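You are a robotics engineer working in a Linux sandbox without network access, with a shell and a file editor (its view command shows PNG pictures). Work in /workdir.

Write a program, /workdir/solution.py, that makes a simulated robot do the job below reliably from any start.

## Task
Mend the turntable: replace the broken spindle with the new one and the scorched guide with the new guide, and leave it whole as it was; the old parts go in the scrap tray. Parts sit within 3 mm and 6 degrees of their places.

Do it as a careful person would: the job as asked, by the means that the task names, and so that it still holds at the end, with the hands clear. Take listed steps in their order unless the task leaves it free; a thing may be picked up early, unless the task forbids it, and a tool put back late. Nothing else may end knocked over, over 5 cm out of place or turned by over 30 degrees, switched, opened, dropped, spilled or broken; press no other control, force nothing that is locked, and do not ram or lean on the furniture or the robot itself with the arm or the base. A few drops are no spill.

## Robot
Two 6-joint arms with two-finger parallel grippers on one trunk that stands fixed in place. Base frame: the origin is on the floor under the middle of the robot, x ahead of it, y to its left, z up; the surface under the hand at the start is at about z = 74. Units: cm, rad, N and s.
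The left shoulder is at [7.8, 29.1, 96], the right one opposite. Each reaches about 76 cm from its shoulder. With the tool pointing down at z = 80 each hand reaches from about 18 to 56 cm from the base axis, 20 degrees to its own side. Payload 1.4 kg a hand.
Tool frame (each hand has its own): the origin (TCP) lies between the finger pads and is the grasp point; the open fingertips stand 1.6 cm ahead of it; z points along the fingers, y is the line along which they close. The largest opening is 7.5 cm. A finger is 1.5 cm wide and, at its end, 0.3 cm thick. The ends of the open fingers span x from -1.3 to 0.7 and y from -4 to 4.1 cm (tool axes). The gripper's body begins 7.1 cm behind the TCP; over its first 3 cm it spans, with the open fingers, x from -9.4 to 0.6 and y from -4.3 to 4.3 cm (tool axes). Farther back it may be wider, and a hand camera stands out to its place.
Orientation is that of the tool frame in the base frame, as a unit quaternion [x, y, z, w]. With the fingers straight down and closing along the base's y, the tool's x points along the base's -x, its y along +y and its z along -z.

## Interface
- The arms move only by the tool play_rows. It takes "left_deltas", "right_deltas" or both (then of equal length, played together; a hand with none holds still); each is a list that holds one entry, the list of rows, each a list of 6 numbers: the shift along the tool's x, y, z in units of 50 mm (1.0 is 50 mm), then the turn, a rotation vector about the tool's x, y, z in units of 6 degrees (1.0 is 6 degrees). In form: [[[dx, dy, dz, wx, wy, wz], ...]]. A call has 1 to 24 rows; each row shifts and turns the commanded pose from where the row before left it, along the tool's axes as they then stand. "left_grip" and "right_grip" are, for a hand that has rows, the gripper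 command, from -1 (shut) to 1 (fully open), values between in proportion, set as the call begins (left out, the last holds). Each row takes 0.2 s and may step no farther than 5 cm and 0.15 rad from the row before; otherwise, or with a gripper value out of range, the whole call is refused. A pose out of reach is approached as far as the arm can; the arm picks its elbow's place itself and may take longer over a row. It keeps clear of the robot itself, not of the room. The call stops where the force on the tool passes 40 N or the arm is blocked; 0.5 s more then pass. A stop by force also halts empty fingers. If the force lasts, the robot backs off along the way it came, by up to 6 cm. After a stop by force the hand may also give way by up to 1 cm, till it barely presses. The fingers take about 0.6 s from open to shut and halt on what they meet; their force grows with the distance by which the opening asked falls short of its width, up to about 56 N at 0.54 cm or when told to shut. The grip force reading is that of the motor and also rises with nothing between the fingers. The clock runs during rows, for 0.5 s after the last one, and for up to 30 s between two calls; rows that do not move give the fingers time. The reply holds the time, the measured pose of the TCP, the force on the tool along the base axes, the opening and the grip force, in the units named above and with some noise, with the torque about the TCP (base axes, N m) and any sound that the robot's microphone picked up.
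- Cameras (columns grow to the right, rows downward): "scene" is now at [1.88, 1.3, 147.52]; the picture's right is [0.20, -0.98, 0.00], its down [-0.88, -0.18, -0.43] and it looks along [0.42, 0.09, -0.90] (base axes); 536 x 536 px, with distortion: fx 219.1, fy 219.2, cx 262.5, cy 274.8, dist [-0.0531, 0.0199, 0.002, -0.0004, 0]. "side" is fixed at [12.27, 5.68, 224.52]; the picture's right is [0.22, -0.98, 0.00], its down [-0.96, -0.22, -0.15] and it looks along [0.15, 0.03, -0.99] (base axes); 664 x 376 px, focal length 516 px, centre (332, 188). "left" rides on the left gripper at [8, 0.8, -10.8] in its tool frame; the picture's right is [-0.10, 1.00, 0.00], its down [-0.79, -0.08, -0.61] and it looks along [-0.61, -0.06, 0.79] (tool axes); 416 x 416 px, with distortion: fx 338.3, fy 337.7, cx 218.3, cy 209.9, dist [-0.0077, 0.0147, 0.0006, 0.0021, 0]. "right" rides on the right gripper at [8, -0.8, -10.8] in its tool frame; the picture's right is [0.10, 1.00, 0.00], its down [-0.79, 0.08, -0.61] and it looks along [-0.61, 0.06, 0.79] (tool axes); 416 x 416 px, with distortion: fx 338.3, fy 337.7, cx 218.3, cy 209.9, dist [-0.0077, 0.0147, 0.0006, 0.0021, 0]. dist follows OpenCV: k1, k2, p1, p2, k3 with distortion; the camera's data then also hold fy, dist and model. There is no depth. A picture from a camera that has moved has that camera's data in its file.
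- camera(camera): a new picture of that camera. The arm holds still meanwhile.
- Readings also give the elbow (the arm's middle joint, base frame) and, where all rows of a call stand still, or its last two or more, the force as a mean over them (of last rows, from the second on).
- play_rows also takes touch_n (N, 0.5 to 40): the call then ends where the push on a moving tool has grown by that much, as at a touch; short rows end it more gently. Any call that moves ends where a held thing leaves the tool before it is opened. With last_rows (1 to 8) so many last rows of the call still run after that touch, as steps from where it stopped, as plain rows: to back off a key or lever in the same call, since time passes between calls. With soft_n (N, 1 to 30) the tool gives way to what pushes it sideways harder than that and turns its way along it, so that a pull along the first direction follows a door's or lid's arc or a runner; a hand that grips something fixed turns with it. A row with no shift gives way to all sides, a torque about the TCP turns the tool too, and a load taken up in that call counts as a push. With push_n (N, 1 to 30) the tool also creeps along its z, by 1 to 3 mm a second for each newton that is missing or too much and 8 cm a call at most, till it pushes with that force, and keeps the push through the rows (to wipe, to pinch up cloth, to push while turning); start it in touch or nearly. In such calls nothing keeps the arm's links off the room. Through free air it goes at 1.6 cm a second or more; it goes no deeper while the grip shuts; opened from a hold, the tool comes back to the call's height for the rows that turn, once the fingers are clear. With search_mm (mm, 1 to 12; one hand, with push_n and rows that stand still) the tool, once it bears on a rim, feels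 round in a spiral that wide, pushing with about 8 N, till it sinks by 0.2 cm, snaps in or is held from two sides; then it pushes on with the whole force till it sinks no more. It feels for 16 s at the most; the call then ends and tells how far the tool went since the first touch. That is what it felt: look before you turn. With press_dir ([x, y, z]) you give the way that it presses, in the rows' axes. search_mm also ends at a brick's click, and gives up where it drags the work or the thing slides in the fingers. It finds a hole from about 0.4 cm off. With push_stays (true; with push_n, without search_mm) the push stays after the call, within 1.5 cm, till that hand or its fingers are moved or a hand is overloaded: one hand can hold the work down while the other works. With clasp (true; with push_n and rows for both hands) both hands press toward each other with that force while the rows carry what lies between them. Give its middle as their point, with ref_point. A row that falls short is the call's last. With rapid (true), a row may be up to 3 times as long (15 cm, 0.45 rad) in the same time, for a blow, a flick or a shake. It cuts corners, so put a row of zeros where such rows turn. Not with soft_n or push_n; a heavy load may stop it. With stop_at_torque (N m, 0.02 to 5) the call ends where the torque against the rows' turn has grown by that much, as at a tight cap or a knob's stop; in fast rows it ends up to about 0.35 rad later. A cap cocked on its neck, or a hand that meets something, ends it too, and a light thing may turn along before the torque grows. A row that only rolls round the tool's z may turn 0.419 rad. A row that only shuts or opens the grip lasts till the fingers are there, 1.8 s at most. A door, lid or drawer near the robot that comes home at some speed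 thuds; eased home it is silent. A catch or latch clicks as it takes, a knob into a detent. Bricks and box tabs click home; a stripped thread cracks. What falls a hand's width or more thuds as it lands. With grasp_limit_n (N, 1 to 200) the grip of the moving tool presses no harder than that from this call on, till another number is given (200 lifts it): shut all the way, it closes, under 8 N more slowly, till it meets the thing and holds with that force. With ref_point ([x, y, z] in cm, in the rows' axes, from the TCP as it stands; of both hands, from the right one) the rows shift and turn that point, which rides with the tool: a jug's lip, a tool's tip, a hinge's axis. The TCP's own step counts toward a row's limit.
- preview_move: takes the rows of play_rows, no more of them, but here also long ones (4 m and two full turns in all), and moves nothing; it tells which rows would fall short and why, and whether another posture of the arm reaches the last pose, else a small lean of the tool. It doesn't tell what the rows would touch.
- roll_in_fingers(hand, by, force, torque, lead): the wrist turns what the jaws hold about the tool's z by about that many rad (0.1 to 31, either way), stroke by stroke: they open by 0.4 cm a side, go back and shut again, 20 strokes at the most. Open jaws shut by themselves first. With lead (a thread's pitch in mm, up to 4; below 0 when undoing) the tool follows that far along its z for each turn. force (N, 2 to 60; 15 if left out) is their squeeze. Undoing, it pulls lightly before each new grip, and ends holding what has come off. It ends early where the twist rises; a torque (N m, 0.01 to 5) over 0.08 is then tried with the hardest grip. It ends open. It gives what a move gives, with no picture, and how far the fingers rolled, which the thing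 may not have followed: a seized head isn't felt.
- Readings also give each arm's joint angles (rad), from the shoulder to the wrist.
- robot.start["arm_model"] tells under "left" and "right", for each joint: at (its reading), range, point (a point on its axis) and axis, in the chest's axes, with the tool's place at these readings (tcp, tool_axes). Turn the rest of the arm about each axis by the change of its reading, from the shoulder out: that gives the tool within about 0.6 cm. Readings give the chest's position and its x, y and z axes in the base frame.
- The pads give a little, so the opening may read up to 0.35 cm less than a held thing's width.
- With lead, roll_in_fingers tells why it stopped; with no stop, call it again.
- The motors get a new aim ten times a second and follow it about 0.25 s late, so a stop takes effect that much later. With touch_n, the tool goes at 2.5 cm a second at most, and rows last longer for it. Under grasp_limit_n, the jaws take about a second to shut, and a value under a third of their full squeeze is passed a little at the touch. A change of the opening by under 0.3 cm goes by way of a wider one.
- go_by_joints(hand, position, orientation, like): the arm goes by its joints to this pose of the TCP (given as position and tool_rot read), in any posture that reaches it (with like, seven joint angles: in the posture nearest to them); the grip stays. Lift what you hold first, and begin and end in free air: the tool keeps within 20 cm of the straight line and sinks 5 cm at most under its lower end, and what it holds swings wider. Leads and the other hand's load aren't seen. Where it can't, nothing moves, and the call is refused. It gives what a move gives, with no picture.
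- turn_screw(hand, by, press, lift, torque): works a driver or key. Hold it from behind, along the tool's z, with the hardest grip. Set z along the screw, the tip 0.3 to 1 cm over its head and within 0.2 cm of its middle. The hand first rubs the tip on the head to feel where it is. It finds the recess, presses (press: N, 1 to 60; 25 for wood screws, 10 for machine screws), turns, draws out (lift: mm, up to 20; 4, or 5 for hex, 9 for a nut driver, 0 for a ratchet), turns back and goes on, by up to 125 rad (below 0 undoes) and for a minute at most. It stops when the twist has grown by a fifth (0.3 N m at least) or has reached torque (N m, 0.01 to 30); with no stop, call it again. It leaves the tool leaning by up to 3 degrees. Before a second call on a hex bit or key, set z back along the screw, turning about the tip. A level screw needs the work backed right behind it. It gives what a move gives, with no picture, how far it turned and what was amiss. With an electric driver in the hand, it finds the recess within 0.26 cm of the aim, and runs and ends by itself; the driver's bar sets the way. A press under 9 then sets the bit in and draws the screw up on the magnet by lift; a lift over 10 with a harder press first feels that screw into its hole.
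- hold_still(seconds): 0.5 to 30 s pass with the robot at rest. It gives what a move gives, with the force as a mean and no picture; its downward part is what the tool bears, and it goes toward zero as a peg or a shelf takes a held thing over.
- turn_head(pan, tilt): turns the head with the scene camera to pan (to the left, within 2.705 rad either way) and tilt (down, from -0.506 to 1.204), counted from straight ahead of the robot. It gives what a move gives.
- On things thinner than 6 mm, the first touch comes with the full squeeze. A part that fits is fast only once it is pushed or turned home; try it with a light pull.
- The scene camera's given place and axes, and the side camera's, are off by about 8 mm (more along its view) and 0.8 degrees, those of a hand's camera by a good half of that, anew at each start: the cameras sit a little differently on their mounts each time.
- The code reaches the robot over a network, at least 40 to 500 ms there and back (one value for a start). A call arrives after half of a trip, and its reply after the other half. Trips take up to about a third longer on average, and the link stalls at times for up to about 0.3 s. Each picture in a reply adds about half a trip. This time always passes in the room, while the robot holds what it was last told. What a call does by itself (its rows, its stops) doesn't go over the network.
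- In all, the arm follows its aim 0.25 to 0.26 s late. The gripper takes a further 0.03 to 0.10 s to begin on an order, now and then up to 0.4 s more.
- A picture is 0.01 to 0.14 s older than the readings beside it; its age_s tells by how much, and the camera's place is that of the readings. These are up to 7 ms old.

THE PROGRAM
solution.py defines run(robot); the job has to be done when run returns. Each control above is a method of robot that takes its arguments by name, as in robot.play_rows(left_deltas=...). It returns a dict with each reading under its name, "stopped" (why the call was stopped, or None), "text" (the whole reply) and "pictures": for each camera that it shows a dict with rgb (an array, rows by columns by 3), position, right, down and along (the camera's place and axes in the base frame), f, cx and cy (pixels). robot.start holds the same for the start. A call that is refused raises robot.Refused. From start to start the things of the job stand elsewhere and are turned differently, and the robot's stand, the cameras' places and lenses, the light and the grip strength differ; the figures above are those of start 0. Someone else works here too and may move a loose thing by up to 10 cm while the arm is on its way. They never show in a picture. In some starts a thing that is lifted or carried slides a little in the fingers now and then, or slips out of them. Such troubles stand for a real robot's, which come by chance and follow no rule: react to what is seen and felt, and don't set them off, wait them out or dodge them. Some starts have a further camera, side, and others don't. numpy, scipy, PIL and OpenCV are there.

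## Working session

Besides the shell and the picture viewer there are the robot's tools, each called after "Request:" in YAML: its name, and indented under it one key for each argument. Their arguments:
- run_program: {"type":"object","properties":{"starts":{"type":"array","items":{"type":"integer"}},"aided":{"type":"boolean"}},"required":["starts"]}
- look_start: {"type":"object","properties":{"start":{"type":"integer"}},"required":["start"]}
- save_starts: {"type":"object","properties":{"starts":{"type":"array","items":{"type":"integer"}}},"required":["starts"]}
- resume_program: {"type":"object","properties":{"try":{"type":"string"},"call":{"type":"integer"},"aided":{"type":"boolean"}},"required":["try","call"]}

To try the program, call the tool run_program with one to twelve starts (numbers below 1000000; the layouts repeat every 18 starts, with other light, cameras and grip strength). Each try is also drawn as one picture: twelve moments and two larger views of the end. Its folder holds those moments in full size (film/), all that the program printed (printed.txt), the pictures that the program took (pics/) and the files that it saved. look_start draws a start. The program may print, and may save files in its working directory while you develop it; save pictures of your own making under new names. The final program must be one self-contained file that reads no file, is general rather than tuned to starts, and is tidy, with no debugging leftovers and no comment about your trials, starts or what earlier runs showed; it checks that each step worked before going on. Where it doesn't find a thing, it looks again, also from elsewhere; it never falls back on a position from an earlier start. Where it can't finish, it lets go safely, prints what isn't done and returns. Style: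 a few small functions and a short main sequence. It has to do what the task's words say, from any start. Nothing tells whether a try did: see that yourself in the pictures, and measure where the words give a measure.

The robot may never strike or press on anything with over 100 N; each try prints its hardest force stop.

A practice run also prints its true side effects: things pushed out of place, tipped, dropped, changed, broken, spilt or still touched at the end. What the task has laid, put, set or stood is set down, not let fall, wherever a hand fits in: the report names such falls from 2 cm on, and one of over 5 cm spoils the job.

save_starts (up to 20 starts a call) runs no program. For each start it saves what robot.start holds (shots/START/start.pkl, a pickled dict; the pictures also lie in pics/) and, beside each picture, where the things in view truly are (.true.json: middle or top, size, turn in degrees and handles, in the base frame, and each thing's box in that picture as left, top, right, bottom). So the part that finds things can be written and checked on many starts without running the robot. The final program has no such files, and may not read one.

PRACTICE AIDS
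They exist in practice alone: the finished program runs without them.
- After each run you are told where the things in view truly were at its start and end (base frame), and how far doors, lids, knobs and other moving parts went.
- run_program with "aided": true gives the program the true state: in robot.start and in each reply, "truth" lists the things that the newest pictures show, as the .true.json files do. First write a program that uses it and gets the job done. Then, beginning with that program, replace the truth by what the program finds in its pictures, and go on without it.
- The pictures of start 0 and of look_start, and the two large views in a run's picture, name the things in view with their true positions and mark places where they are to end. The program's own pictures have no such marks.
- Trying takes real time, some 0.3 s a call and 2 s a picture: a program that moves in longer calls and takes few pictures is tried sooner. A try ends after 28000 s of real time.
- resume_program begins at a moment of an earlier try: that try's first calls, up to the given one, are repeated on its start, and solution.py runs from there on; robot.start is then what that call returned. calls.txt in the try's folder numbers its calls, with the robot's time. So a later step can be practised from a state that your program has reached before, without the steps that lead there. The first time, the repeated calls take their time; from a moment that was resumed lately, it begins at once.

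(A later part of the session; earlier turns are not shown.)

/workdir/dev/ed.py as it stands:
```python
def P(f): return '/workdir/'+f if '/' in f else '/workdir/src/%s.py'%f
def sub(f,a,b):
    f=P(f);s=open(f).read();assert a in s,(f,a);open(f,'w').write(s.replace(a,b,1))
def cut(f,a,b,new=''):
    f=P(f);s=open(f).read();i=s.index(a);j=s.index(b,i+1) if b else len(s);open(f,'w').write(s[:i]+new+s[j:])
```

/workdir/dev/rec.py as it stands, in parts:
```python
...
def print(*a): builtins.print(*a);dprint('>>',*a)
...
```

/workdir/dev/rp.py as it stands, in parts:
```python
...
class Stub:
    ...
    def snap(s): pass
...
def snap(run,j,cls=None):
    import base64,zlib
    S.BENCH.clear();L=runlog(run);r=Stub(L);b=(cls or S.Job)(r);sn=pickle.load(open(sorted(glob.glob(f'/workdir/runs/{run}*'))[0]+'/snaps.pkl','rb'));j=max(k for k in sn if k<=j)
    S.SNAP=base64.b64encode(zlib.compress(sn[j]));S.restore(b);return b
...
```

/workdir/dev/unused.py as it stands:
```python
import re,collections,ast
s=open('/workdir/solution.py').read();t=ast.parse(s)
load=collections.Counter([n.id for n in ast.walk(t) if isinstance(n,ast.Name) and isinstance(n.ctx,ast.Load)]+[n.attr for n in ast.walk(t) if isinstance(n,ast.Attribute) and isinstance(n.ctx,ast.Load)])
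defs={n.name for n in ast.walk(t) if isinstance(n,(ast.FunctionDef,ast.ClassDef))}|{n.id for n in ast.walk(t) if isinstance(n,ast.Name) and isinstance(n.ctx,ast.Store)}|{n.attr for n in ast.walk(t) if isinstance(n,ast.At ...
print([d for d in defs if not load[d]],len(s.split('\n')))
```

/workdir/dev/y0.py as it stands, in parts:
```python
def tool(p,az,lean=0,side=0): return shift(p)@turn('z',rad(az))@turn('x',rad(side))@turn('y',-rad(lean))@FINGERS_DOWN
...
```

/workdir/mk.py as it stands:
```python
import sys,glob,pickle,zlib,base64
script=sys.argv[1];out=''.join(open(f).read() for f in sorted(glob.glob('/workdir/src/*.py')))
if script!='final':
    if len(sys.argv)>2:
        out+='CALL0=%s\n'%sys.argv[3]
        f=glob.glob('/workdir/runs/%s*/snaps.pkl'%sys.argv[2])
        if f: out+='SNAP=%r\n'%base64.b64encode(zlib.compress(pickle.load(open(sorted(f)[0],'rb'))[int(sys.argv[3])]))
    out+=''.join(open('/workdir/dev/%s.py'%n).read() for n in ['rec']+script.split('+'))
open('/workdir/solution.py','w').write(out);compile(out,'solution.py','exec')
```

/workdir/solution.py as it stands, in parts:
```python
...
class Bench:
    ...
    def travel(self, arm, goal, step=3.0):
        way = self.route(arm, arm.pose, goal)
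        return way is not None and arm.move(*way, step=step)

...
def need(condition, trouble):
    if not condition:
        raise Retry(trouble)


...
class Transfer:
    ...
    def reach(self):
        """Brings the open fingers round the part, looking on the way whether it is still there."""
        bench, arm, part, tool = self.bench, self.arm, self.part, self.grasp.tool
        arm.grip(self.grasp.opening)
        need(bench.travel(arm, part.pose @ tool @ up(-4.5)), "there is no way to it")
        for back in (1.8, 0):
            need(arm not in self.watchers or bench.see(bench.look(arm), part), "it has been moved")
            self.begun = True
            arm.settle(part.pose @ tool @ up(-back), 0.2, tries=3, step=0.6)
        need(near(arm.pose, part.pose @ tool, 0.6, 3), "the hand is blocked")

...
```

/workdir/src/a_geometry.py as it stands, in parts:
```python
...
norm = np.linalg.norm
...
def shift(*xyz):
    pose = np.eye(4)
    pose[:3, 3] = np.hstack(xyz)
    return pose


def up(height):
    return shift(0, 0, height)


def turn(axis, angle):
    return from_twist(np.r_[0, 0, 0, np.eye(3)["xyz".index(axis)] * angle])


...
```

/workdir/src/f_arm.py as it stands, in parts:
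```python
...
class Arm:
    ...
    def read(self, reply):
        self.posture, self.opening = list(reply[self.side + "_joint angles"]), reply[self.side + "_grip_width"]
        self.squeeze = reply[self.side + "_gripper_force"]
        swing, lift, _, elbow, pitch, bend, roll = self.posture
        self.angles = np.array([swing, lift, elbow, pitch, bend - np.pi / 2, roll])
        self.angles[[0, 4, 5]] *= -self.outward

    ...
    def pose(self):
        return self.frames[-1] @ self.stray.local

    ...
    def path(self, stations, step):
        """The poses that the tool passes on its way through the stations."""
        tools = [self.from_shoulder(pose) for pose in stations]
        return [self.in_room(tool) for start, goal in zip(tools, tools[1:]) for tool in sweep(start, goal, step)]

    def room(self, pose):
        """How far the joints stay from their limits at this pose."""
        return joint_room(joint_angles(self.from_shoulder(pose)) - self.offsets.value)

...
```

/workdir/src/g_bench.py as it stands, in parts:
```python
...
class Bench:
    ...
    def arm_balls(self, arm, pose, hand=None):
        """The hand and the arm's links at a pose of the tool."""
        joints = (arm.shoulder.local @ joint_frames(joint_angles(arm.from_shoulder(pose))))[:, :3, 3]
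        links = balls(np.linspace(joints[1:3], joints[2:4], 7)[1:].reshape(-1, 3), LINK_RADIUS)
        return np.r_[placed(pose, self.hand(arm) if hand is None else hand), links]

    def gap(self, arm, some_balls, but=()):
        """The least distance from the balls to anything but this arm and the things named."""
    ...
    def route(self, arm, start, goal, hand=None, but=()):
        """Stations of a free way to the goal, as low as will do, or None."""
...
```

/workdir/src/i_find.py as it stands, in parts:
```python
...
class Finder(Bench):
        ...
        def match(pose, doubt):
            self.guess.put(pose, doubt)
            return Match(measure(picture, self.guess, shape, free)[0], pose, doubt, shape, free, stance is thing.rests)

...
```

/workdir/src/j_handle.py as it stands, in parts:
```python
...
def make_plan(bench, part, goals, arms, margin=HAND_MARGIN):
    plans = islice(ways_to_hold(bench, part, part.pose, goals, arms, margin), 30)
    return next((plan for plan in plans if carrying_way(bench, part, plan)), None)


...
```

```bash
cd /workdir/dev && cat > t.py <<'E'
import glob,re,numpy as np
np.set_printoptions(precision=2,suppress=True,sign=' ',floatmode='fixed')
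def v(s): return np.array([float(x) for x in re.findall(r'-?\d+\.?\d*',s)])
R=[]
for f in sorted(glob.glob('../runs/0[5-7]*/dbg.txt')):
    if int(f.split('/')[2][:3])<56: continue
    L=open(f).read().split('\n');low=None;hov=None
    for l in L:
        m=re.search(r'glass platter OK.*rel \[(.*?)\] TRUE \[(.*?)\] (\S+) (\S+)',l)
        if m: last=(v(m[1]),v(m[2]),m[4])
        m=re.match(r'#(\d+) t\d+ (\w) to \[(.*?)\] err \[(.*?)\].* w (\S+) 1.0',l)
        if m and 81<v(m[3])[2]<83 and float(m[5])<1: low=(m[1],m[2],v(m[3]),v(m[4]),m[5]);hov=last
        m=re.match(r'>> MISFIT \[(.*?)\] \[\[(.*?)\]',l)
        if m and low:
            p=v(m[2])[:2];hub=np.round((p-3)/5)*5+3;u=hub+[-.3,0]-low[2][:2];u/=np.linalg.norm(u);M=np.array([u,[-u[1],u[0]]])
            s=hub-[7.8,29.1];d=np.linalg.norm(s);s/=d
            R.append((d,f.split('/')[2],hub,low[0],np.degrees(np.arccos(u@s)).round(),M@(hov[1][:2]-hub),hov[1][2],hov[2],low[4],M@(p-hub),s@(p-hub),v(m[1])));low=None
for r in sorted(R,key=lambda r:r[0]): print('%.0f'%r[0],r[1][:3],r[1][9:],*r[2:-2],'%.2f'%r[-2],r[-1])
E
python t.py | cut -c1-130
```

```text
34 058 160 [ 38.00  13.00] 330 47.0 [ 0.13  0.48] 82.0 2 0.49 [-0.05 -0.19] -0.18 [ 0.15  0.07]
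34 062 163 [ 38.00  13.00] 311 48.0 [ 0.12  0.49] 81.8 2 0.53 [-0.02 -0.10] -0.09 [ 0.04  0.09]
34 071 178 [ 38.00  13.00] 262 48.0 [ 0.19  0.36] 82.0 2 0.5 [-0.05 -0.19] -0.18 [ 0.13  0.08]
34 071 181 [ 38.00  13.00] 336 48.0 [ 0.19  0.37] 81.9 2 0.58 [ 0.00  0.00] 0.00 [ 0.06  0.11]
34 072 163 [ 38.00  13.00] 258 49.0 [ 0.13  0.59] 82.0 3 0.62 [ 0.26  0.25] 0.36 [ 0.39  0.19]
34 072 163 [ 38.00  13.00] 307 91.0 [-0.46  0.43] 81.9 2 0.42 [-0.04 -0.14] -0.14 [ 0.19  0.16]
34 072 181 [ 38.00  13.00] 293 48.0 [ 0.10  0.39] 81.8 2 0.64 [-0.05 -0.19] -0.18 [ 0.13  0.12]
37 062 162 [ 38.00   8.00] 259 48.0 [ 0.16  0.49] 82.0 2 0.5 [-0.01 -0.10] -0.08 [ 0.07  0.09]
37 071 180 [ 38.00   8.00] 308 47.0 [ 0.15  0.38] 82.0 2 0.55 [-0.11 -0.09] -0.14 [ 0.13  0.06]
39 058 151 [ 43.00  13.00] 276 37.0 [ 0.19  0.35] 82.0 2 0.43 [ 0.22 -0.01] 0.17 [ 0.22  0.12]
39 058 151 [ 43.00  13.00] 311 78.0 [-0.19  0.37] 81.9 2 0.51 [ 0.00  0.00] 0.00 [ 0.11  0.10]
39 058 161 [ 43.00  13.00] 294 37.0 [ 0.15  0.49] 81.9 1 0.41 [-0.09  0.05] -0.04 [ 0.09  0.14]
39 062 169 [ 43.00  13.00] 257 37.0 [ 0.19  0.35] 82.0 2 0.48 [ 0.04 -0.14] -0.05 [ 0.18  0.07]
39 071 179 [ 43.00  13.00] 258 36.0 [ 0.19  0.35] 82.0 2 0.53 [ 0.27  0.08] 0.27 [ 0.32  0.01]
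39 071 179 [ 43.00  13.00] 288 78.0 [-0.30  0.44] 81.9 3 0.55 [-0.12  0.08] 0.05 [ 0.22  0.07]
40 057 149 [33.00 -2.00] 562 48.0 [ 0.26  0.25] 81.9 2 0.48 [-0.18 -0.13] -0.22 [ 0.26  0.10]
40 057 149 [33.00 -2.00] 605 68.0 [-0.10  0.17] 81.9 1 0.64 [-0.09 -0.05] -0.08 [ 0.15  0.07]
40 058 167 [33.00 -2.00] 304 48.0 [ 0.15  0.33] 82.1 2 0.52 [-0.08 -0.11] -0.14 [ 0.23  0.12]
40 058 167 [33.00 -2.00] 426 48.0 [ 0.04  0.41] 82.1 1 0.54 [-0.08 -0.11] -0.14 [ 0.21  0.14]
40 058 167 [33.00 -2.00] 463 68.0 [-0.06  0.31] 81.9 2 0.54 [-0.04 -0.14] -0.14 [ 0.19  0.17]
40 071 185 [33.00 -2.00] 311 68.0 [-0.06  0.31] 82.0 2 0.53 [ 0.05 -0.09] -0.06 [ 0.14  0.06]
41 058 155 [ 43.00   8.00] 271 29.0 [ 0.29  0.30] 82.1 2 0.54 [ 0.04 -0.14] -0.03 [ 0.14  0.06]
41 058 157 [ 43.00   8.00] 346 28.0 [ 0.26  0.43] 82.1 2 0.53 [ 0.27  0.07] 0.27 [ 0.33  0.07]
41 058 157 [ 43.00   8.00] 387 69.0 [-0.07  0.39] 82.0 2 0.49 [ 0.00  0.00] 0.00 [ 0.02  0.07]
41 062 173 [ 43.00   8.00] 274 29.0 [ 0.32  0.16] 81.9 2 0.49 [ 0.22 -0.01] 0.19 [ 0.21  0.05]
41 062 175 [ 43.00   8.00] 267 29.0 [ 0.15  0.26] 81.9 2 0.57 [ 0.04 -0.14] -0.03 [ 0.12  0.01]
43 058 172 [ 48.00  13.00] 313 3.0 [ 0.41  0.03] 81.8 2 0.51 [ 0.19  0.06] 0.19 [ 0.28  0.16]
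43 058 172 [ 48.00  13.00] 347 76.0 [-0.26  0.47] 81.9 2 0.57 [-0.21  0.07] 0.02 [ 0.30  0.17]
43 058 172 [ 48.00  13.00] 380 74.0 [-0.35  0.46] 81.9 2 0.54 [-0.09 -0.11] -0.13 [ 0.19  0.25]
43 058 172 [ 48.00  13.00] 511 54.0 [ 0.10  0.39] 82.0 2 0.54 [ 0.00  0.00] 0.00 [ 0.04  0.12]
43 071 190 [ 48.00  13.00] 362 15.0 [ 0.28 -0.04] 81.7 1 0.42 [-0.08 -0.06] -0.09 [ 0.12  0.10]
44 058 158 [ 43.00   3.00] 313 5.0 [ 0.21 -0.08] 81.8 2 0.42 [-0.07  0.07] -0.06 [ 0.12  0.11]
44 062 165 [ 43.00   3.00] 265 1.0 [ 0.28 -0.04] 81.9 2 0.57 [-0.20  0.10] -0.20 [ 0.21  0.16]
44 062 165 [ 43.00   3.00] 295 62.0 [-0.17  0.48] 82.0 2 0.48 [ 0.00  0.00] 0.00 [ 0.07  0.15]
44 071 176 [ 43.00   3.00] 374 6.0 [ 0.42 -0.02] 81.9 2 0.54 [ 0.15  0.13] 0.16 [ 0.21  0.11]
44 071 183 [ 43.00   3.00] 284 1.0 [ 0.28 -0.04] 81.9 2 0.44 [ 0.08  0.06] 0.08 [ 0.08  0.06]
44 071 194 [ 43.00   3.00] 314 7.0 [ 0.42 -0.01] 82.0 2 0.65 [ 0.00  0.14] 0.02 [ 0.19  0.06]
44 072 176 [ 43.00   3.00] 456 5.0 [ 0.29  0.12] 82.0 1 0.49 [ 0.01  0.14] 0.02 [ 0.17  0.05]
47 062 168 [43.00 -2.00] 321 57.0 [ 0.16  0.33] 81.9 2 0.49 [-0.01  0.10] 0.07 [ 0.12  0.08]
47 058 152 [38.00 -7.00] 263 8.0 [ 0.24  0.20] 82.1 2 0.55 [ 0.03 -0.14] 0.01 [ 0.17  0.17]
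47 062 170 [38.00 -7.00] 317 69.0 [ 0.08  0.27] 82.0 2 0.68 [ 0.10 -0.17] -0.13 [ 0.17  0.09]
48 058 159 [ 48.00   3.00] 276 4.0 [ 0.20 -0.10] 81.7 2 0.48 [-0.12  0.16] -0.11 [ 0.24  0.17]
48 058 159 [ 48.00   3.00] 306 67.0 [-0.09  0.49] 82.2 2 0.55 [-0.12  0.08] 0.03 [ 0.15  0.08]
48 062 164 [ 48.00   3.00] 275 8.0 [ 0.29  0.12] 81.8 2 0.53 [ 0.08  0.07] 0.08 [ 0.17  0.15]
48 071 177 [ 48.00   3.00] 340 5.0 [ 0.36  0.02] 81.8 2 0.59 [-0.18  0.24] -0.16 [ 0.33  0.13]
48 071 177 [ 48.00   3.00] 381 68.0 [-0.09  0.49] 82.2 2 0.53 [-0.10 -0.02] -0.05 [ 0.16  0.08]
48 071 182 [ 48.00   3.00] 320 9.0 [ 0.28 -0.02] 81.9 2 0.51 [ 0.01  0.14] 0.03 [ 0.23  0.11]
48 071 182 [ 48.00   3.00] 352 68.0 [-0.19  0.47] 82.1 2 0.55 [-0.12  0.08] 0.03 [ 0.19  0.07]
48 072 182 [ 48.00   3.00] 280 8.0 [ 0.50  0.04] 82.0 3 0.39 [-0.14  0.01] -0.14 [ 0.17  0.07]
50 058 153 [43.00 -7.00] 264 9.0 [ 0.28  0.05] 82.0 2 0.54 [ 0.22 -0.03] 0.21 [ 0.26  0.12]
50 058 153 [43.00 -7.00] 302 52.0 [ 0.04  0.41] 81.9 2 0.5 [ 0.00  0.00] 0.00 [ 0.04  0.22]
50 058 153 [43.00 -7.00] 444 9.0 [ 0.26  0.19] 82.0 2 0.43 [ 0.26  0.19] 0.28 [ 0.30  0.04]
50 058 153 [43.00 -7.00] 480 52.0 [ 0.04  0.41] 82.0 2 0.5 [ 0.01 -0.10] -0.07 [ 0.07  0.16]
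50 062 171 [43.00 -7.00] 267 10.0 [ 0.28  0.05] 82.1 3 0.53 [ 0.00  0.00] 0.00 [ 0.06  0.15]
54 058 156 [48.00 -7.00] 307 18.0 [ 0.27  0.07] 82.0 2 0.5 [ 0.32  0.16] 0.36 [ 0.35  0.24]
54 058 156 [48.00 -7.00] 434 18.0 [ 0.31 -0.06] 81.9 2 0.42 [-0.14 -0.04] -0.14 [ 0.15  0.13]
54 062 166 [48.00 -7.00] 267 5.0 [ 0.32 -0.26] 82.0 2 0.47 [ 0.44  0.08] 0.43 [ 0.47  0.15]
54 062 166 [48.00 -7.00] 311 56.0 [ 0.17  0.23] 81.9 2 0.51 [ 0.10  0.01] 0.07 [ 0.05  0.11]
54 062 174 [48.00 -7.00] 257 17.0 [ 0.33  0.15] 82.0 2 0.54 [ 0.17 -0.10] 0.13 [ 0.18  0.03]
54 071 184 [48.00 -7.00] 270 6.0 [ 0.36  0.01] 82.0 2 0.4 [ 0.08  0.06] 0.07 [ 0.14  0.14]
54 078 2020 [48.00 -7.00] 277 4.0 [ 0.36  0.03] 81.9 2 0.46 [ 0.36  0.03] 0.36 [ 0.38  0.21]
54 078 2020 [48.00 -7.00] 413 5.0 [ 0.22  0.04] 81.6 2 0.57 [ 0.36  0.02] 0.36 [ 0.34  0.22]
54 078 2020 [48.00 -7.00] 521 4.0 [ 0.26 -0.18] 81.8 2 0.51 [ 0.30  0.10] 0.29 [ 0.31  0.03]
54 078 2020 [48.00 -7.00] 589 22.0 [ 0.32  0.01] 82.0 1 0.49 [ 0.15  0.16] 0.08 [ 0.21  0.18]
```

```bash
cd /workdir/dev && cat > t2.py <<'E'
from rp import *
b=snap('078_start2020',427);P=b.platter
print(b.left.pose[:3,3],b.right.pose[:3,3])
plan=S.make_plan(b,P,[b.base.pose@s for s in P.seats],[b.left,b.right]);a=plan.arm
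g=P.pose@plan.grasp.tool@S.up(-4.5)
print(a.side,g[:3,3],b.gap(a,b.arm_balls(a,g)),b.gap(a,b.arm_balls(a,a.pose)),a.room(g),a.room(a.pose))
for p in a.path([a.pose,g],3): print(p[:3,3],'%.2f %.2f'%(b.gap(a,b.arm_balls(a,p)),a.room(p)))
park=S.shift(32,42,97)@S.turn('z',np.radians(25))@S.FINGERS_DOWN
print(b.route(a,a.pose,g) is not None,b.route(a,park,g) is not None)
E
python t2.py
```

```text
[ 31.13   4.63 107.5 ] [ 35.39 -12.94 101.42]
left [39.62  4.55 85.99] 2.989838618977461 3.074506585775725 0.9739744435727125 0.11094550764894384
[ 31.75   4.56 105.85] 1.52 0.12
[ 32.38   4.49 104.19] -0.17 0.15
[ 33.01   4.44 102.54] -1.31 0.20
[ 33.66   4.39 100.88] -1.89 0.25
[34.3   4.36 99.23] -1.37 0.33
[34.95  4.34 97.57] 0.21 0.41
[35.61  4.33 95.92] 2.25 0.51
[36.27  4.34 94.27] 4.41 0.63
[36.94  4.36 92.61] 6.24 0.75
[37.6   4.38 90.96] 7.81 0.89
[38.27  4.43 89.3 ] 6.15 1.04
[38.95  4.48 87.65] 4.52 1.08
[39.62  4.55 85.99] 2.99 0.97
False True
```

```bash
cd /workdir/dev && cat > e.py <<'E'
from ed import *
sub('j_handle',"""        need(bench.travel(arm, part.pose @ tool @ up(-4.5)), "there is no way to it")
""","""        above = part.pose @ tool @ up(-4.5)
        if not bench.route(arm, arm.pose, above):
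            bench.park(arm)
        need(bench.travel(arm, above), "there is no way to it")
""")
E
python e.py && cd .. && python mk.py final && awk 'length>120' solution.py; python dev/unused.py; diff solution.py dev/final_075.py
```

```text
['_', 'run'] 1865
1498,1501c1498
<         above = part.pose @ tool @ up(-4.5)
<         if not bench.route(arm, arm.pose, above):
<             bench.park(arm)
<         need(bench.travel(arm, above), "there is no way to it")
---
>         need(bench.travel(arm, part.pose @ tool @ up(-4.5)), "there is no way to it")
```

Request:
run_program:
  starts: [2024,2025,2026,2027,2028,2029,2030,2031,2032,2033,2034,2038]

```text
start 2024: the program ran to its end; ended at 572 s after 293 calls; force stops 0; side effects: none; picture: runs/079_start2024/film.png
truly, at the start (base frame, cm): new guide middle [44.6, 26.1, 74.7], turned -39.0 degrees; glass platter middle [38.0, -7.0, 81.1], turned -90.0 degrees; new spindle middle [25.4, -26.6, 75.4], turned -170.0 degrees; scrap top [44.5, -39.0, 74.4], turned -90.0 degrees; drilled block middle [26.5, -32.0, 74.8], turned -90.0 degrees; scrap tray middle [44.5, -39.0, 75.5], turned -90.0 degrees; third new guide wheel middle [37.2, 23.2, 74.7], turned to -0.0 degrees (shut 0.0, open 360.0)
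truly, at the end (base frame, cm): new guide middle [37.9, -7.1, 79.2], turned -40.0 degrees; glass platter middle [37.9, -7.1, 81.1], turned -90.0 degrees; new spindle middle [38.0, -7.2, 79.0], turned -90.0 degrees; broken spindle middle [45.9, -39.5, 75.8], turned -91.0 degrees; scorched guide middle [45.2, -38.8, 75.1], turned -46.0 degrees; scrap top [44.5, -39.0, 74.4], turned -90.0 degrees; third scorched guide wheel middle [37.4, -40.7, 75.1], turned to -8.1 degrees (shut 0.0, open 360.0); drilled block middle [26.5, -32.0, 74.8], turned -90.0 degrees; scrap tray middle [44.5, -39.0, 75.5], turned -90.0 degrees; second scorched guide wheel middle [47.5, -31.1, 75.1], turned to 1.4 degrees (shut 0.0, open 360.0); first scorched guide wheel middle [50.7, -44.6, 75.1], turned to 2.9 degrees (shut 0.0, open 360.0)
truly, parts that move: third new guide wheel turns from 0 (shut) to 360 (open) degrees: -0 at the start, -0 to 1.7 on the way, 1.7 at the end; first new guide wheel turns from 0 (shut) to 360 (open) degrees: 0 at the start, 0 to 0.9 on the way, 0.9 at the end; second new guide wheel turns from 0 (shut) to 360 (open) degrees: -0 at the start, -2.2 to -0 on the way, -2.2 at the end; third scorched guide wheel turns from 0 (shut) to 360 (open) degrees: -11.6 at the start, -11.6 to -8.1 on the way, -8.1 at the end; first scorched guide wheel turns from 0 (shut) to 360 (open) degrees: 2.6 at the start, 2.6 to 2.9 on the way, 2.9 at the end; second scorched guide wheel turns from 0 (shut) to 360 (open) degrees: -5.4 at the start, -9.3 to 1.4 on the way, 1.4 at the end
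The turntable is mended.

start 2025: the program ran to its end; ended at 512 s after 282 calls; force stops 0; side effects: none; picture: runs/079_start2025/film.png
truly, at the start (base frame, cm): new guide middle [44.1, 22.2, 74.7], turned -64.0 degrees; glass platter middle [43.0, -7.0, 81.1], turned -90.0 degrees; new spindle middle [31.1, -40.5, 75.4], turned -85.0 degrees; scrap top [49.5, -39.0, 74.4], turned -90.0 degrees; drilled block middle [31.5, -32.0, 74.8], turned -90.0 degrees; third new guide wheel middle [36.1, 22.7, 74.7], turned to -0.0 degrees (shut 0.0, open 360.0); scrap tray middle [49.5, -39.0, 75.5], turned -90.0 degrees; first new guide wheel middle [47.6, 15.0, 74.7], turned to -0.0 degrees (shut 0.0, open 360.0); second new guide wheel middle [48.6, 28.8, 74.7], turned to -0.0 degrees (shut 0.0, open 360.0)
truly, at the end (base frame, cm): new guide middle [42.8, -7.0, 79.2], turned -41.0 degrees; glass platter middle [42.9, -7.0, 81.1], turned -93.0 degrees; new spindle middle [43.0, -7.2, 79.0], turned -90.0 degrees; broken spindle middle [50.6, -39.5, 75.8], turned -93.0 degrees; scorched guide middle [50.2, -38.8, 75.1], turned -46.0 degrees; scrap top [49.5, -39.0, 74.4], turned -90.0 degrees; third scorched guide wheel middle [42.5, -40.8, 75.1], turned to 0.8 degrees (shut 0.0, open 360.0); drilled block middle [31.5, -32.0, 74.8], turned -90.0 degrees; scrap tray middle [49.5, -39.0, 75.5], turned -90.0 degrees; second scorched guide wheel middle [52.4, -31.1, 75.1], turned to -11.5 degrees (shut 0.0, open 360.0)
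truly, parts that move: third new guide wheel turns from 0 (shut) to 360 (open) degrees: -0 at the start, -0 to 0.8 on the way, 0.8 at the end; first new guide wheel turns from 0 (shut) to 360 (open) degrees: -0 at the start, -0.2 to 5.6 on the way, 5.6 at the end; second new guide wheel turns from 0 (shut) to 360 (open) degrees: -0 at the start, -4.5 to -0 on the way, -4.5 at the end; third scorched guide wheel turns from 0 (shut) to 360 (open) degrees: -1.8 at the start, -1.8 to 0.8 on the way, 0.8 at the end; second scorched guide wheel turns from 0 (shut) to 360 (open) degrees: -9.2 at the start, -11.6 to -9.2 on the way, -11.5 at the end; first scorched guide wheel turns from 0 (shut) to 360 (open) degrees: 3.2 at the start, 3.2 to 3.2 on the way, 3.2 at the end
The turntable is mended.

start 2026: the program ran to its end; ended at 807 s after 410 calls; force stops 0; side effects: none; picture: runs/079_start2026/film.png
truly, at the start (base frame, cm): new guide middle [46.1, 42.0, 74.7], turned -66.0 degrees; glass platter middle [48.0, 13.0, 81.1], turned -90.0 degrees; new spindle middle [31.5, -14.1, 75.2], turned -95.0 degrees; scrap top [54.5, -19.0, 74.4], turned -90.0 degrees; drilled block middle [36.2, -15.4, 74.8], turned -92.0 degrees; first new guide wheel middle [49.4, 34.7, 74.7], turned to 0.0 degrees (shut 0.0, open 360.0); scrap tray middle [54.5, -19.0, 75.5], turned -90.0 degrees
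truly, at the end (base frame, cm): new guide middle [47.9, 13.1, 79.2], turned -40.0 degrees; glass platter middle [47.8, 13.0, 81.1], turned -91.0 degrees; new spindle middle [48.0, 12.8, 79.0], turned -91.0 degrees; broken spindle middle [55.6, -19.0, 75.8], turned -89.0 degrees; scorched guide middle [55.3, -18.8, 75.1], turned -45.0 degrees; scrap top [54.5, -19.0, 74.4], turned -90.0 degrees; third scorched guide wheel middle [47.5, -20.8, 75.1], turned to 6.9 degrees (shut 0.0, open 360.0); drilled block middle [36.2, -15.4, 74.8], turned -92.0 degrees; scrap tray middle [54.5, -19.0, 75.5], turned -90.0 degrees; first scorched guide wheel middle [60.9, -24.4, 75.1], turned to 4.5 degrees (shut 0.0, open 360.0); second scorched guide wheel middle [57.4, -11.0, 75.1], turned to -9.9 degrees (shut 0.0, open 360.0)
truly, parts that move: first new guide wheel turns from 0 (shut) to 360 (open) degrees: 0 at the start, -7.3 to 0 on the way, -6.1 at the end; third new guide wheel turns from 0 (shut) to 360 (open) degrees: -0 at the start, -0 to 1.6 on the way, 0.6 at the end; second new guide wheel turns from 0 (shut) to 360 (open) degrees: -0 at the start, -7.1 to -0 on the way, -6.7 at the end; third scorched guide wheel turns from 0 (shut) to 360 (open) degrees: 6.6 at the start, 6.6 to 6.9 on the way, 6.9 at the end; first scorched guide wheel turns from 0 (shut) to 360 (open) degrees: -0.1 at the start, -0.1 to 4.5 on the way, 4.5 at the end; second scorched guide wheel turns from 0 (shut) to 360 (open) degrees: -11.5 at the start, -11.5 to -6.6 on the way, -9.9 at the end
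new spindle: the hand is blocked; trying again
new guide: it is not between the fingers; trying again
The turntable is mended.

start 2027: the program ran to its end; ended at 638 s after 326 calls; force stops 0; side effects: none; picture: runs/079_start2027/film.png
truly, at the start (base frame, cm): new guide middle [34.9, 40.6, 74.7], turned -69.0 degrees; glass platter middle [43.0, 8.0, 81.1], turned -90.0 degrees; new spindle middle [30.0, -24.4, 75.4], turned 149.0 degrees; scorched guide middle [43.0, 8.0, 79.2], turned -40.0 degrees; scrap top [49.5, -24.0, 74.4], turned -90.0 degrees; drilled block middle [33.0, -22.5, 74.8], turned -101.0 degrees; first new guide wheel middle [37.8, 33.2, 74.7], turned to 0.0 degrees (shut 0.0, open 360.0); scrap tray middle [49.5, -24.0, 75.5], turned -90.0 degrees
truly, at the end (base frame, cm): new guide middle [42.9, 8.1, 79.2], turned -40.0 degrees; glass platter middle [42.9, 8.1, 81.1], turned -90.0 degrees; new spindle middle [43.0, 7.8, 79.0], turned -90.0 degrees; broken spindle middle [50.1, -23.9, 75.8], turned -89.0 degrees; scorched guide middle [49.9, -23.6, 75.1], turned -45.0 degrees; scrap top [49.5, -24.0, 74.4], turned -90.0 degrees; third scorched guide wheel middle [42.2, -25.7, 75.1], turned to -4.2 degrees (shut 0.0, open 360.0); drilled block middle [33.0, -22.5, 74.8], turned -101.0 degrees; scrap tray middle [49.5, -24.0, 75.5], turned -90.0 degrees; first scorched guide wheel middle [55.5, -29.3, 75.1], turned to 0.5 degrees (shut 0.0, open 360.0); second scorched guide wheel middle [52.0, -15.9, 75.1], turned to -1.2 degrees (shut 0.0, open 360.0)
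truly, parts that move: first new guide wheel turns from 0 (shut) to 360 (open) degrees: 0 at the start, 0 to 1.3 on the way, 1.3 at the end; third new guide wheel turns from 0 (shut) to 360 (open) degrees: -0 at the start, -1.1 to -0 on the way, -1.1 at the end; second new guide wheel turns from 0 (shut) to 360 (open) degrees: -0 at the start, -0.6 to -0 on the way, -0.6 at the end; third scorched guide wheel turns from 0 (shut) to 360 (open) degrees: -1.9 at the start, -4.2 to -1.9 on the way, -4.2 at the end; first scorched guide wheel turns from 0 (shut) to 360 (open) degrees: 2.1 at the start, 0.5 to 3.5 on the way, 0.5 at the end; second scorched guide wheel turns from 0 (shut) to 360 (open) degrees: -1.1 at the start, -1.2 to -1.1 on the way, -1.2 at the end
The turntable is mended.

start 2028: the program ran to its end; ended at 633 s after 307 calls; force stops 0; side effects: none; picture: runs/079_start2028/film.png
truly, at the start (base frame, cm): new guide middle [41.6, 25.2, 74.7], turned -82.0 degrees; glass platter middle [48.0, -7.0, 81.1], turned -90.0 degrees; new spindle middle [29.2, -25.8, 75.4], turned -58.0 degrees; scrap top [54.5, -39.0, 74.4], turned -90.0 degrees; drilled block middle [36.5, -32.0, 74.8], turned -90.0 degrees; first new guide wheel middle [42.8, 17.3, 74.7], turned to 0.0 degrees (shut 0.0, open 360.0); scrap tray middle [54.5, -39.0, 75.5], turned -90.0 degrees
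truly, at the end (base frame, cm): new guide middle [48.0, -7.0, 79.2], turned -40.0 degrees; glass platter middle [48.2, -7.1, 81.1], turned -89.0 degrees; new spindle middle [48.0, -7.2, 79.0], turned -90.0 degrees; broken spindle middle [55.8, -39.3, 75.8], turned -92.0 degrees; scorched guide middle [55.0, -38.7, 75.1], turned -45.0 degrees; scrap top [54.5, -39.0, 74.4], turned -90.0 degrees; drilled block middle [36.5, -32.0, 74.8], turned -90.0 degrees; third scorched guide wheel middle [47.3, -40.8, 75.1], turned to -68.4 degrees (shut 0.0, open 360.0); scrap tray middle [54.5, -39.0, 75.5], turned -90.0 degrees; second scorched guide wheel middle [57.1, -31.0, 75.1], turned to 35.4 degrees (shut 0.0, open 360.0)
truly, parts that move: first new guide wheel turns from 0 (shut) to 360 (open) degrees: 0 at the start, -0.2 to 2.2 on the way, 2.2 at the end; second new guide wheel turns from 0 (shut) to 360 (open) degrees: -0 at the start, -1.6 to 1.7 on the way, 1.7 at the end; third new guide wheel turns from 0 (shut) to 360 (open) degrees: -0 at the start, -2.1 to 0.7 on the way, -2.1 at the end; third scorched guide wheel turns from 0 (shut) to 360 (open) degrees: -69.6 at the start, -69.6 to -68.4 on the way, -68.4 at the end; second scorched guide wheel turns from 0 (shut) to 360 (open) degrees: 29.8 at the start, 28.5 to 35.4 on the way, 35.4 at the end; first scorched guide wheel turns from 0 (shut) to 360 (open) degrees: 1.5 at the start, 1.5 to 1.5 on the way, 1.5 at the end
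The turntable is mended.

start 2029: the program ran to its end; ended at 831 s after 452 calls; force stops 0; side effects: none; picture: runs/079_start2029/film.png
truly, at the start (base frame, cm): new guide middle [42.5, 39.4, 74.7], turned -57.0 degrees; glass platter middle [43.0, 8.0, 81.1], turned -90.0 degrees; new spindle middle [26.0, -16.7, 75.4], turned 6.0 degrees; scrap top [49.5, -24.0, 74.4], turned -90.0 degrees; drilled block middle [31.5, -17.0, 74.8], turned -90.0 degrees; third new guide wheel middle [34.5, 39.0, 74.7], turned to -0.0 degrees (shut 0.0, open 360.0); first new guide wheel middle [46.9, 32.8, 74.7], turned to 0.0 degrees (shut 0.0, open 360.0); scrap tray middle [49.5, -24.0, 75.5], turned -90.0 degrees
truly, at the end (base frame, cm): new guide middle [43.0, 8.1, 79.2], turned -41.0 degrees; glass platter middle [42.8, 8.0, 81.1], turned -91.0 degrees; new spindle middle [43.0, 7.8, 79.0], turned -91.0 degrees; broken spindle middle [50.4, -24.3, 75.8], turned -90.0 degrees; scorched guide middle [50.2, -23.9, 75.1], turned -45.0 degrees; scrap top [49.5, -24.0, 74.4], turned -90.0 degrees; third scorched guide wheel middle [42.5, -26.0, 75.1], turned to -0.9 degrees (shut 0.0, open 360.0); drilled block middle [31.5, -17.0, 74.8], turned -90.0 degrees; scrap tray middle [49.5, -24.0, 75.5], turned -90.0 degrees; first scorched guide wheel middle [55.9, -29.6, 75.1], turned to -3.9 degrees (shut 0.0, open 360.0); second scorched guide wheel middle [52.3, -16.2, 75.1], turned to 2.8 degrees (shut 0.0, open 360.0)
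truly, parts that move: third new guide wheel turns from 0 (shut) to 360 (open) degrees: -0 at the start, -48.8 to 0.1 on the way, -45.5 at the end; first new guide wheel turns from 0 (shut) to 360 (open) degrees: 0 at the start, -10.2 to 40.3 on the way, 40.3 at the end; second new guide wheel turns from 0 (shut) to 360 (open) degrees: -0 at the start, -8.8 to -0 on the way, -8.8 at the end; third scorched guide wheel turns from 0 (shut) to 360 (open) degrees: -3.1 at the start, -3.1 to -0.9 on the way, -0.9 at the end; first scorched guide wheel turns from 0 (shut) to 360 (open) degrees: 0.9 at the start, -3.9 to 0.9 on the way, -3.9 at the end; second scorched guide wheel turns from 0 (shut) to 360 (open) degrees: 5.1 at the start, 2.8 to 5.1 on the way, 2.8 at the end
The turntable is mended.

start 2030: the program ran to its end; ended at 618 s after 325 calls; force stops 0; side effects: none; picture: runs/079_start2030/film.png
truly, at the start (base frame, cm): new guide middle [41.1, 33.1, 74.7], turned -84.0 degrees; glass platter middle [43.0, 3.0, 81.1], turned -90.0 degrees; new spindle middle [29.4, -15.5, 75.4], turned 115.0 degrees; scrap top [49.5, -29.0, 74.4], turned -90.0 degrees; drilled block middle [31.5, -22.0, 74.8], turned -90.0 degrees; first new guide wheel middle [41.9, 25.2, 74.7], turned to -0.0 degrees (shut 0.0, open 360.0); third new guide wheel middle [33.8, 36.4, 74.7], turned to -0.0 degrees (shut 0.0, open 360.0); second new guide wheel middle [47.6, 37.8, 74.7], turned to -0.0 degrees (shut 0.0, open 360.0); scrap tray middle [49.5, -29.0, 75.5], turned -90.0 degrees
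truly, at the end (base frame, cm): new guide middle [42.9, 3.0, 79.2], turned -39.0 degrees; glass platter middle [43.1, 2.9, 81.1], turned -89.0 degrees; new spindle middle [43.0, 2.8, 79.0], turned -90.0 degrees; broken spindle middle [50.0, -29.3, 75.8], turned -92.0 degrees; scorched guide middle [50.1, -28.8, 75.1], turned -45.0 degrees; scrap top [49.5, -29.0, 74.4], turned -90.0 degrees; third scorched guide wheel middle [42.4, -30.9, 75.1], turned to -38.4 degrees (shut 0.0, open 360.0); drilled block middle [31.5, -22.0, 74.8], turned -90.0 degrees; scrap tray middle [49.5, -29.0, 75.5], turned -90.0 degrees; first scorched guide wheel middle [55.8, -34.5, 75.1], turned to 7.0 degrees (shut 0.0, open 360.0); second scorched guide wheel middle [52.1, -21.1, 75.1], turned to -0.1 degrees (shut 0.0, open 360.0)
truly, parts that move: first new guide wheel turns from 0 (shut) to 360 (open) degrees: -0 at the start, -1.3 to 0.9 on the way, -1.3 at the end; third new guide wheel turns from 0 (shut) to 360 (open) degrees: -0 at the start, -1.5 to -0 on the way, -1.5 at the end; second new guide wheel turns from 0 (shut) to 360 (open) degrees: -0 at the start, -3.4 to -0 on the way, -3.4 at the end; third scorched guide wheel turns from 0 (shut) to 360 (open) degrees: -37.4 at the start, -38.4 to -37.4 on the way, -38.4 at the end; first scorched guide wheel turns from 0 (shut) to 360 (open) degrees: -2.9 at the start, -2.9 to 7 on the way, 7 at the end; second scorched guide wheel turns from 0 (shut) to 360 (open) degrees: -1.8 at the start, -2.1 to -0.1 on the way, -0.1 at the end
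The turntable is mended.

start 2031: the program ran to its end; ended at 801 s after 412 calls; force stops 0; side effects: none; picture: runs/079_start2031/film.png
truly, at the start (base frame, cm): new guide middle [50.5, 33.9, 74.7], turned -65.0 degrees; glass platter middle [48.0, 3.0, 81.1], turned -90.0 degrees; new spindle middle [36.1, -31.6, 75.4], turned 5.0 degrees; scorched guide middle [48.0, 3.0, 79.2], turned -40.0 degrees; scrap top [54.5, -29.0, 74.4], turned -90.0 degrees; drilled block middle [36.5, -22.0, 74.8], turned -90.0 degrees; third new guide wheel middle [42.6, 34.6, 74.7], turned to -0.0 degrees (shut 0.0, open 360.0); scrap tray middle [54.5, -29.0, 75.5], turned -90.0 degrees; second new guide wheel middle [55.2, 40.4, 74.7], turned to -0.0 degrees (shut 0.0, open 360.0)
truly, at the end (base frame, cm): new guide middle [47.9, 3.1, 79.2], turned -157.0 degrees; glass platter middle [47.9, 3.1, 81.1], turned -89.0 degrees; new spindle middle [48.0, 2.8, 79.0], turned -91.0 degrees; broken spindle middle [55.3, -29.1, 75.8], turned -90.0 degrees; scorched guide middle [55.2, -28.8, 75.1], turned -30.0 degrees; scrap top [54.5, -29.0, 74.4], turned -90.0 degrees; third scorched guide wheel middle [48.3, -32.8, 75.1], turned to -1.7 degrees (shut 0.0, open 360.0); drilled block middle [36.5, -22.0, 74.8], turned -90.0 degrees; scrap tray middle [54.5, -29.0, 75.5], turned -90.0 degrees; first scorched guide wheel middle [62.1, -32.8, 75.1], turned to -46.3 degrees (shut 0.0, open 360.0); second scorched guide wheel middle [55.2, -20.8, 75.1], turned to -10.1 degrees (shut 0.0, open 360.0)
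truly, parts that move: third new guide wheel turns from 0 (shut) to 360 (open) degrees: -0 at the start, -0 to 62.4 on the way, 13.4 at the end; second new guide wheel turns from 0 (shut) to 360 (open) degrees: -0 at the start, -49.7 to -0 on the way, -48.5 at the end; first new guide wheel turns from 0 (shut) to 360 (open) degrees: -0 at the start, -278 to -0 on the way, -264.5 at the end; second scorched guide wheel turns from 0 (shut) to 360 (open) degrees: -4.9 at the start, -10.4 to -4.2 on the way, -10.1 at the end; third scorched guide wheel turns from 0 (shut) to 360 (open) degrees: -1.9 at the start, -2 to -1.6 on the way, -1.7 at the end; first scorched guide wheel turns from 0 (shut) to 360 (open) degrees: -46.6 at the start, -46.6 to -46.3 on the way, -46.3 at the end
glass platter: it is not between the fingers; trying again
glass platter: the hand is blocked; trying again
The turntable is mended.

start 2032: the program ran to its end; ended at 891 s after 423 calls; force stops 0; side effects: none; picture: runs/079_start2032/film.png
truly, at the start (base frame, cm): new guide middle [31.8, 44.0, 74.7], turned -80.0 degrees; glass platter middle [38.0, 13.0, 81.1], turned -90.0 degrees; new spindle middle [25.3, -18.6, 75.4], turned 167.0 degrees; scorched guide middle [38.0, 13.0, 79.2], turned -40.0 degrees; scrap top [44.5, -19.0, 74.4], turned -90.0 degrees; drilled block middle [28.1, -14.9, 74.8], turned -100.0 degrees; first new guide wheel middle [33.3, 36.1, 74.7], turned to 0.0 degrees (shut 0.0, open 360.0); scrap tray middle [44.5, -19.0, 75.5], turned -90.0 degrees; leaflet middle [68.6, 10.3, 87.3], turned -93.0 degrees
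truly, at the end (base frame, cm): new guide middle [37.9, 13.0, 79.2], turned -40.0 degrees; glass platter middle [37.9, 13.0, 81.1], turned -92.0 degrees; new spindle middle [38.0, 12.8, 79.0], turned -90.0 degrees; broken spindle middle [45.2, -19.3, 75.8], turned -89.0 degrees; scorched guide middle [44.7, -19.0, 75.1], turned -45.0 degrees; scrap top [44.5, -19.0, 74.4], turned -90.0 degrees; third scorched guide wheel middle [37.0, -21.1, 75.1], turned to -46.9 degrees (shut 0.0, open 360.0); first scorched guide wheel middle [50.4, -24.7, 75.1], turned to -0.9 degrees (shut 0.0, open 360.0); scrap tray middle [44.5, -19.0, 75.5], turned -90.0 degrees; drilled block middle [28.1, -14.9, 74.8], turned -100.0 degrees; second scorched guide wheel middle [46.8, -11.3, 75.1], turned to -3.6 degrees (shut 0.0, open 360.0)
truly, parts that move: first new guide wheel turns from 0 (shut) to 360 (open) degrees: 0 at the start, -0.1 to 48.1 on the way, 48.1 at the end; second new guide wheel turns from 0 (shut) to 360 (open) degrees: -0 at the start, -2 to -0 on the way, -0.4 at the end; third new guide wheel turns from 0 (shut) to 360 (open) degrees: -0 at the start, -0 to 24.6 on the way, 24.6 at the end; third scorched guide wheel turns from 0 (shut) to 360 (open) degrees: -50.9 at the start, -52 to -46.9 on the way, -46.9 at the end; second scorched guide wheel turns from 0 (shut) to 360 (open) degrees: 0.9 at the start, -3.7 to 0.9 on the way, -3.6 at the end; first scorched guide wheel turns from 0 (shut) to 360 (open) degrees: 0.8 at the start, -0.9 to 6.1 on the way, -0.9 at the end
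glass platter: it is not between the fingers; trying again
glass platter: its way is blocked; trying again
The turntable is mended.

start 2033: the program ran to its end; ended at 573 s after 322 calls; force stops 0; side effects: none; picture: runs/079_start2033/film.png
truly, at the start (base frame, cm): new guide middle [36.5, 46.1, 74.7], turned -64.0 degrees; glass platter middle [43.0, 13.0, 81.1], turned -90.0 degrees; new spindle middle [29.5, -10.4, 75.4], turned -122.0 degrees; scrap top [49.5, -19.0, 74.4], turned -90.0 degrees; drilled block middle [28.6, -14.9, 74.8], turned -85.0 degrees; first new guide wheel middle [39.9, 38.9, 74.7], turned to -0.0 degrees (shut 0.0, open 360.0); third new guide wheel middle [28.5, 46.7, 74.7], turned to -0.0 degrees (shut 0.0, open 360.0); scrap tray middle [49.5, -19.0, 75.5], turned -90.0 degrees
truly, at the end (base frame, cm): new guide middle [43.0, 13.0, 79.2], turned -39.0 degrees; glass platter middle [43.0, 13.1, 81.1], turned -91.0 degrees; new spindle middle [43.0, 12.8, 79.0], turned -90.0 degrees; broken spindle middle [50.3, -18.7, 75.8], turned -89.0 degrees; scorched guide middle [50.1, -18.7, 75.1], turned -45.0 degrees; scrap top [49.5, -19.0, 74.4], turned -90.0 degrees; third scorched guide wheel middle [42.3, -20.7, 75.1], turned to -7.2 degrees (shut 0.0, open 360.0); drilled block middle [28.6, -14.9, 74.8], turned -85.0 degrees; scrap tray middle [49.5, -19.0, 75.5], turned -90.0 degrees; first scorched guide wheel middle [55.7, -24.4, 75.1], turned to 5.9 degrees (shut 0.0, open 360.0); second scorched guide wheel middle [52.2, -11.0, 75.1], turned to -2.1 degrees (shut 0.0, open 360.0)
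truly, parts that move: first new guide wheel turns from 0 (shut) to 360 (open) degrees: -0 at the start, -0.2 to -0 on the way, -0.2 at the end; third new guide wheel turns from 0 (shut) to 360 (open) degrees: -0 at the start, -1 to -0 on the way, -1 at the end; second new guide wheel turns from 0 (shut) to 360 (open) degrees: -0 at the start, -1.6 to -0 on the way, -1.6 at the end; third scorched guide wheel turns from 0 (shut) to 360 (open) degrees: -5.2 at the start, -7.3 to -5.2 on the way, -7.2 at the end; first scorched guide wheel turns from 0 (shut) to 360 (open) degrees: 0.9 at the start, 0.9 to 5.9 on the way, 5.9 at the end; second scorched guide wheel turns from 0 (shut) to 360 (open) degrees: -8.1 at the start, -8.1 to -2.1 on the way, -2.1 at the end
The turntable is mended.

start 2034: the program ran to its end; ended at 1170 s after 526 calls; force stops 0; side effects: none; picture: runs/079_start2034/film.png
truly, at the start (base frame, cm): new guide middle [32.1, 41.1, 74.7], turned -68.0 degrees; glass platter middle [38.0, 8.0, 81.1], turned -90.0 degrees; new spindle middle [25.0, -9.6, 75.4], turned 23.0 degrees; scrap top [44.5, -24.0, 74.4], turned -90.0 degrees; first new guide wheel middle [35.2, 33.7, 74.7], turned to 0.0 degrees (shut 0.0, open 360.0); drilled block middle [26.5, -17.0, 74.8], turned -90.0 degrees; scrap tray middle [44.5, -24.0, 75.5], turned -90.0 degrees; leaflet middle [70.8, 14.5, 87.3], turned -103.0 degrees
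truly, at the end (base frame, cm): new guide middle [37.9, 8.0, 79.2], turned -39.0 degrees; glass platter middle [37.9, 8.2, 81.1], turned -89.0 degrees; new spindle middle [38.0, 7.8, 79.0], turned -90.0 degrees; broken spindle middle [45.3, -24.7, 75.8], turned -92.0 degrees; scorched guide middle [45.0, -23.8, 75.1], turned -45.0 degrees; scrap top [44.5, -24.0, 74.4], turned -90.0 degrees; third scorched guide wheel middle [37.3, -25.9, 75.1], turned to 0.1 degrees (shut 0.0, open 360.0); scrap tray middle [44.5, -24.0, 75.5], turned -90.0 degrees; first scorched guide wheel middle [50.7, -29.4, 75.1], turned to -1.1 degrees (shut 0.0, open 360.0); drilled block middle [26.5, -17.0, 74.8], turned -90.0 degrees; second scorched guide wheel middle [47.1, -16.1, 75.1], turned to -0.9 degrees (shut 0.0, open 360.0)
truly, parts that move: first new guide wheel turns from 0 (shut) to 360 (open) degrees: 0 at the start, 0 to 1.5 on the way, 1.5 at the end; second new guide wheel turns from 0 (shut) to 360 (open) degrees: -0 at the start, -1.3 to -0 on the way, -1.1 at the end; third new guide wheel turns from 0 (shut) to 360 (open) degrees: -0 at the start, -0.9 to -0 on the way, -0.9 at the end; third scorched guide wheel turns from 0 (shut) to 360 (open) degrees: 6.3 at the start, 0.1 to 6.3 on the way, 0.1 at the end; first scorched guide wheel turns from 0 (shut) to 360 (open) degrees: -1.1 at the start, -1.1 to -1.1 on the way, -1.1 at the end; second scorched guide wheel turns from 0 (shut) to 360 (open) degrees: -4.8 at the start, -7.7 to -0.9 on the way, -0.9 at the end
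new spindle: it does not go home; trying again
The turntable is mended.

start 2038: the program ran to its end; ended at 1098 s after 582 calls; force stops 0; side effects: none; picture: runs/079_start2038/film.png
truly, at the start (base frame, cm): new guide middle [52.1, 22.5, 74.7], turned -71.0 degrees; glass platter middle [48.0, -7.0, 81.1], turned -90.0 degrees; new spindle middle [31.6, -26.2, 75.4], turned -121.0 degrees; scorched guide middle [48.0, -7.0, 79.2], turned -40.0 degrees; scrap top [54.5, -39.0, 74.4], turned -90.0 degrees; drilled block middle [36.5, -32.0, 74.8], turned -90.0 degrees; third new guide wheel middle [44.2, 24.1, 74.7], turned to -0.0 degrees (shut 0.0, open 360.0); first new guide wheel middle [54.6, 14.9, 74.7], turned to -0.0 degrees (shut 0.0, open 360.0); scrap tray middle [54.5, -39.0, 75.5], turned -90.0 degrees
truly, at the end (base frame, cm): new guide middle [47.8, -7.1, 79.2], turned -40.0 degrees; glass platter middle [48.0, -6.9, 81.1], turned -89.0 degrees; new spindle middle [48.0, -7.2, 79.0], turned -90.0 degrees; broken spindle middle [55.5, -39.0, 75.8], turned -92.0 degrees; scorched guide middle [54.9, -38.9, 75.1], turned -45.0 degrees; scrap top [54.5, -39.0, 74.4], turned -90.0 degrees; drilled block middle [36.5, -32.0, 74.8], turned -90.0 degrees; third scorched guide wheel middle [47.2, -41.1, 75.1], turned to 6.9 degrees (shut 0.0, open 360.0); scrap tray middle [54.5, -39.0, 75.5], turned -90.0 degrees; second scorched guide wheel middle [57.0, -31.2, 75.1], turned to -15.2 degrees (shut 0.0, open 360.0); first scorched guide wheel middle [60.6, -44.6, 75.1], turned to -1.3 degrees (shut 0.0, open 360.0)
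truly, parts that move: third new guide wheel turns from 0 (shut) to 360 (open) degrees: -0 at the start, -0 to 26 on the way, 25.7 at the end; first new guide wheel turns from 0 (shut) to 360 (open) degrees: -0 at the start, -0.9 to 6.4 on the way, 6.4 at the end; second new guide wheel turns from 0 (shut) to 360 (open) degrees: -0 at the start, -16.4 to -0 on the way, -16.4 at the end; third scorched guide wheel turns from 0 (shut) to 360 (open) degrees: 7.1 at the start, 6.9 to 7.1 on the way, 6.9 at the end; second scorched guide wheel turns from 0 (shut) to 360 (open) degrees: -18.1 at the start, -18.8 to -15.2 on the way, -15.2 at the end; first scorched guide wheel turns from 0 (shut) to 360 (open) degrees: -1.3 at the start, -1.3 to -1.3 on the way, -1.3 at the end
The turntable is mended.
```

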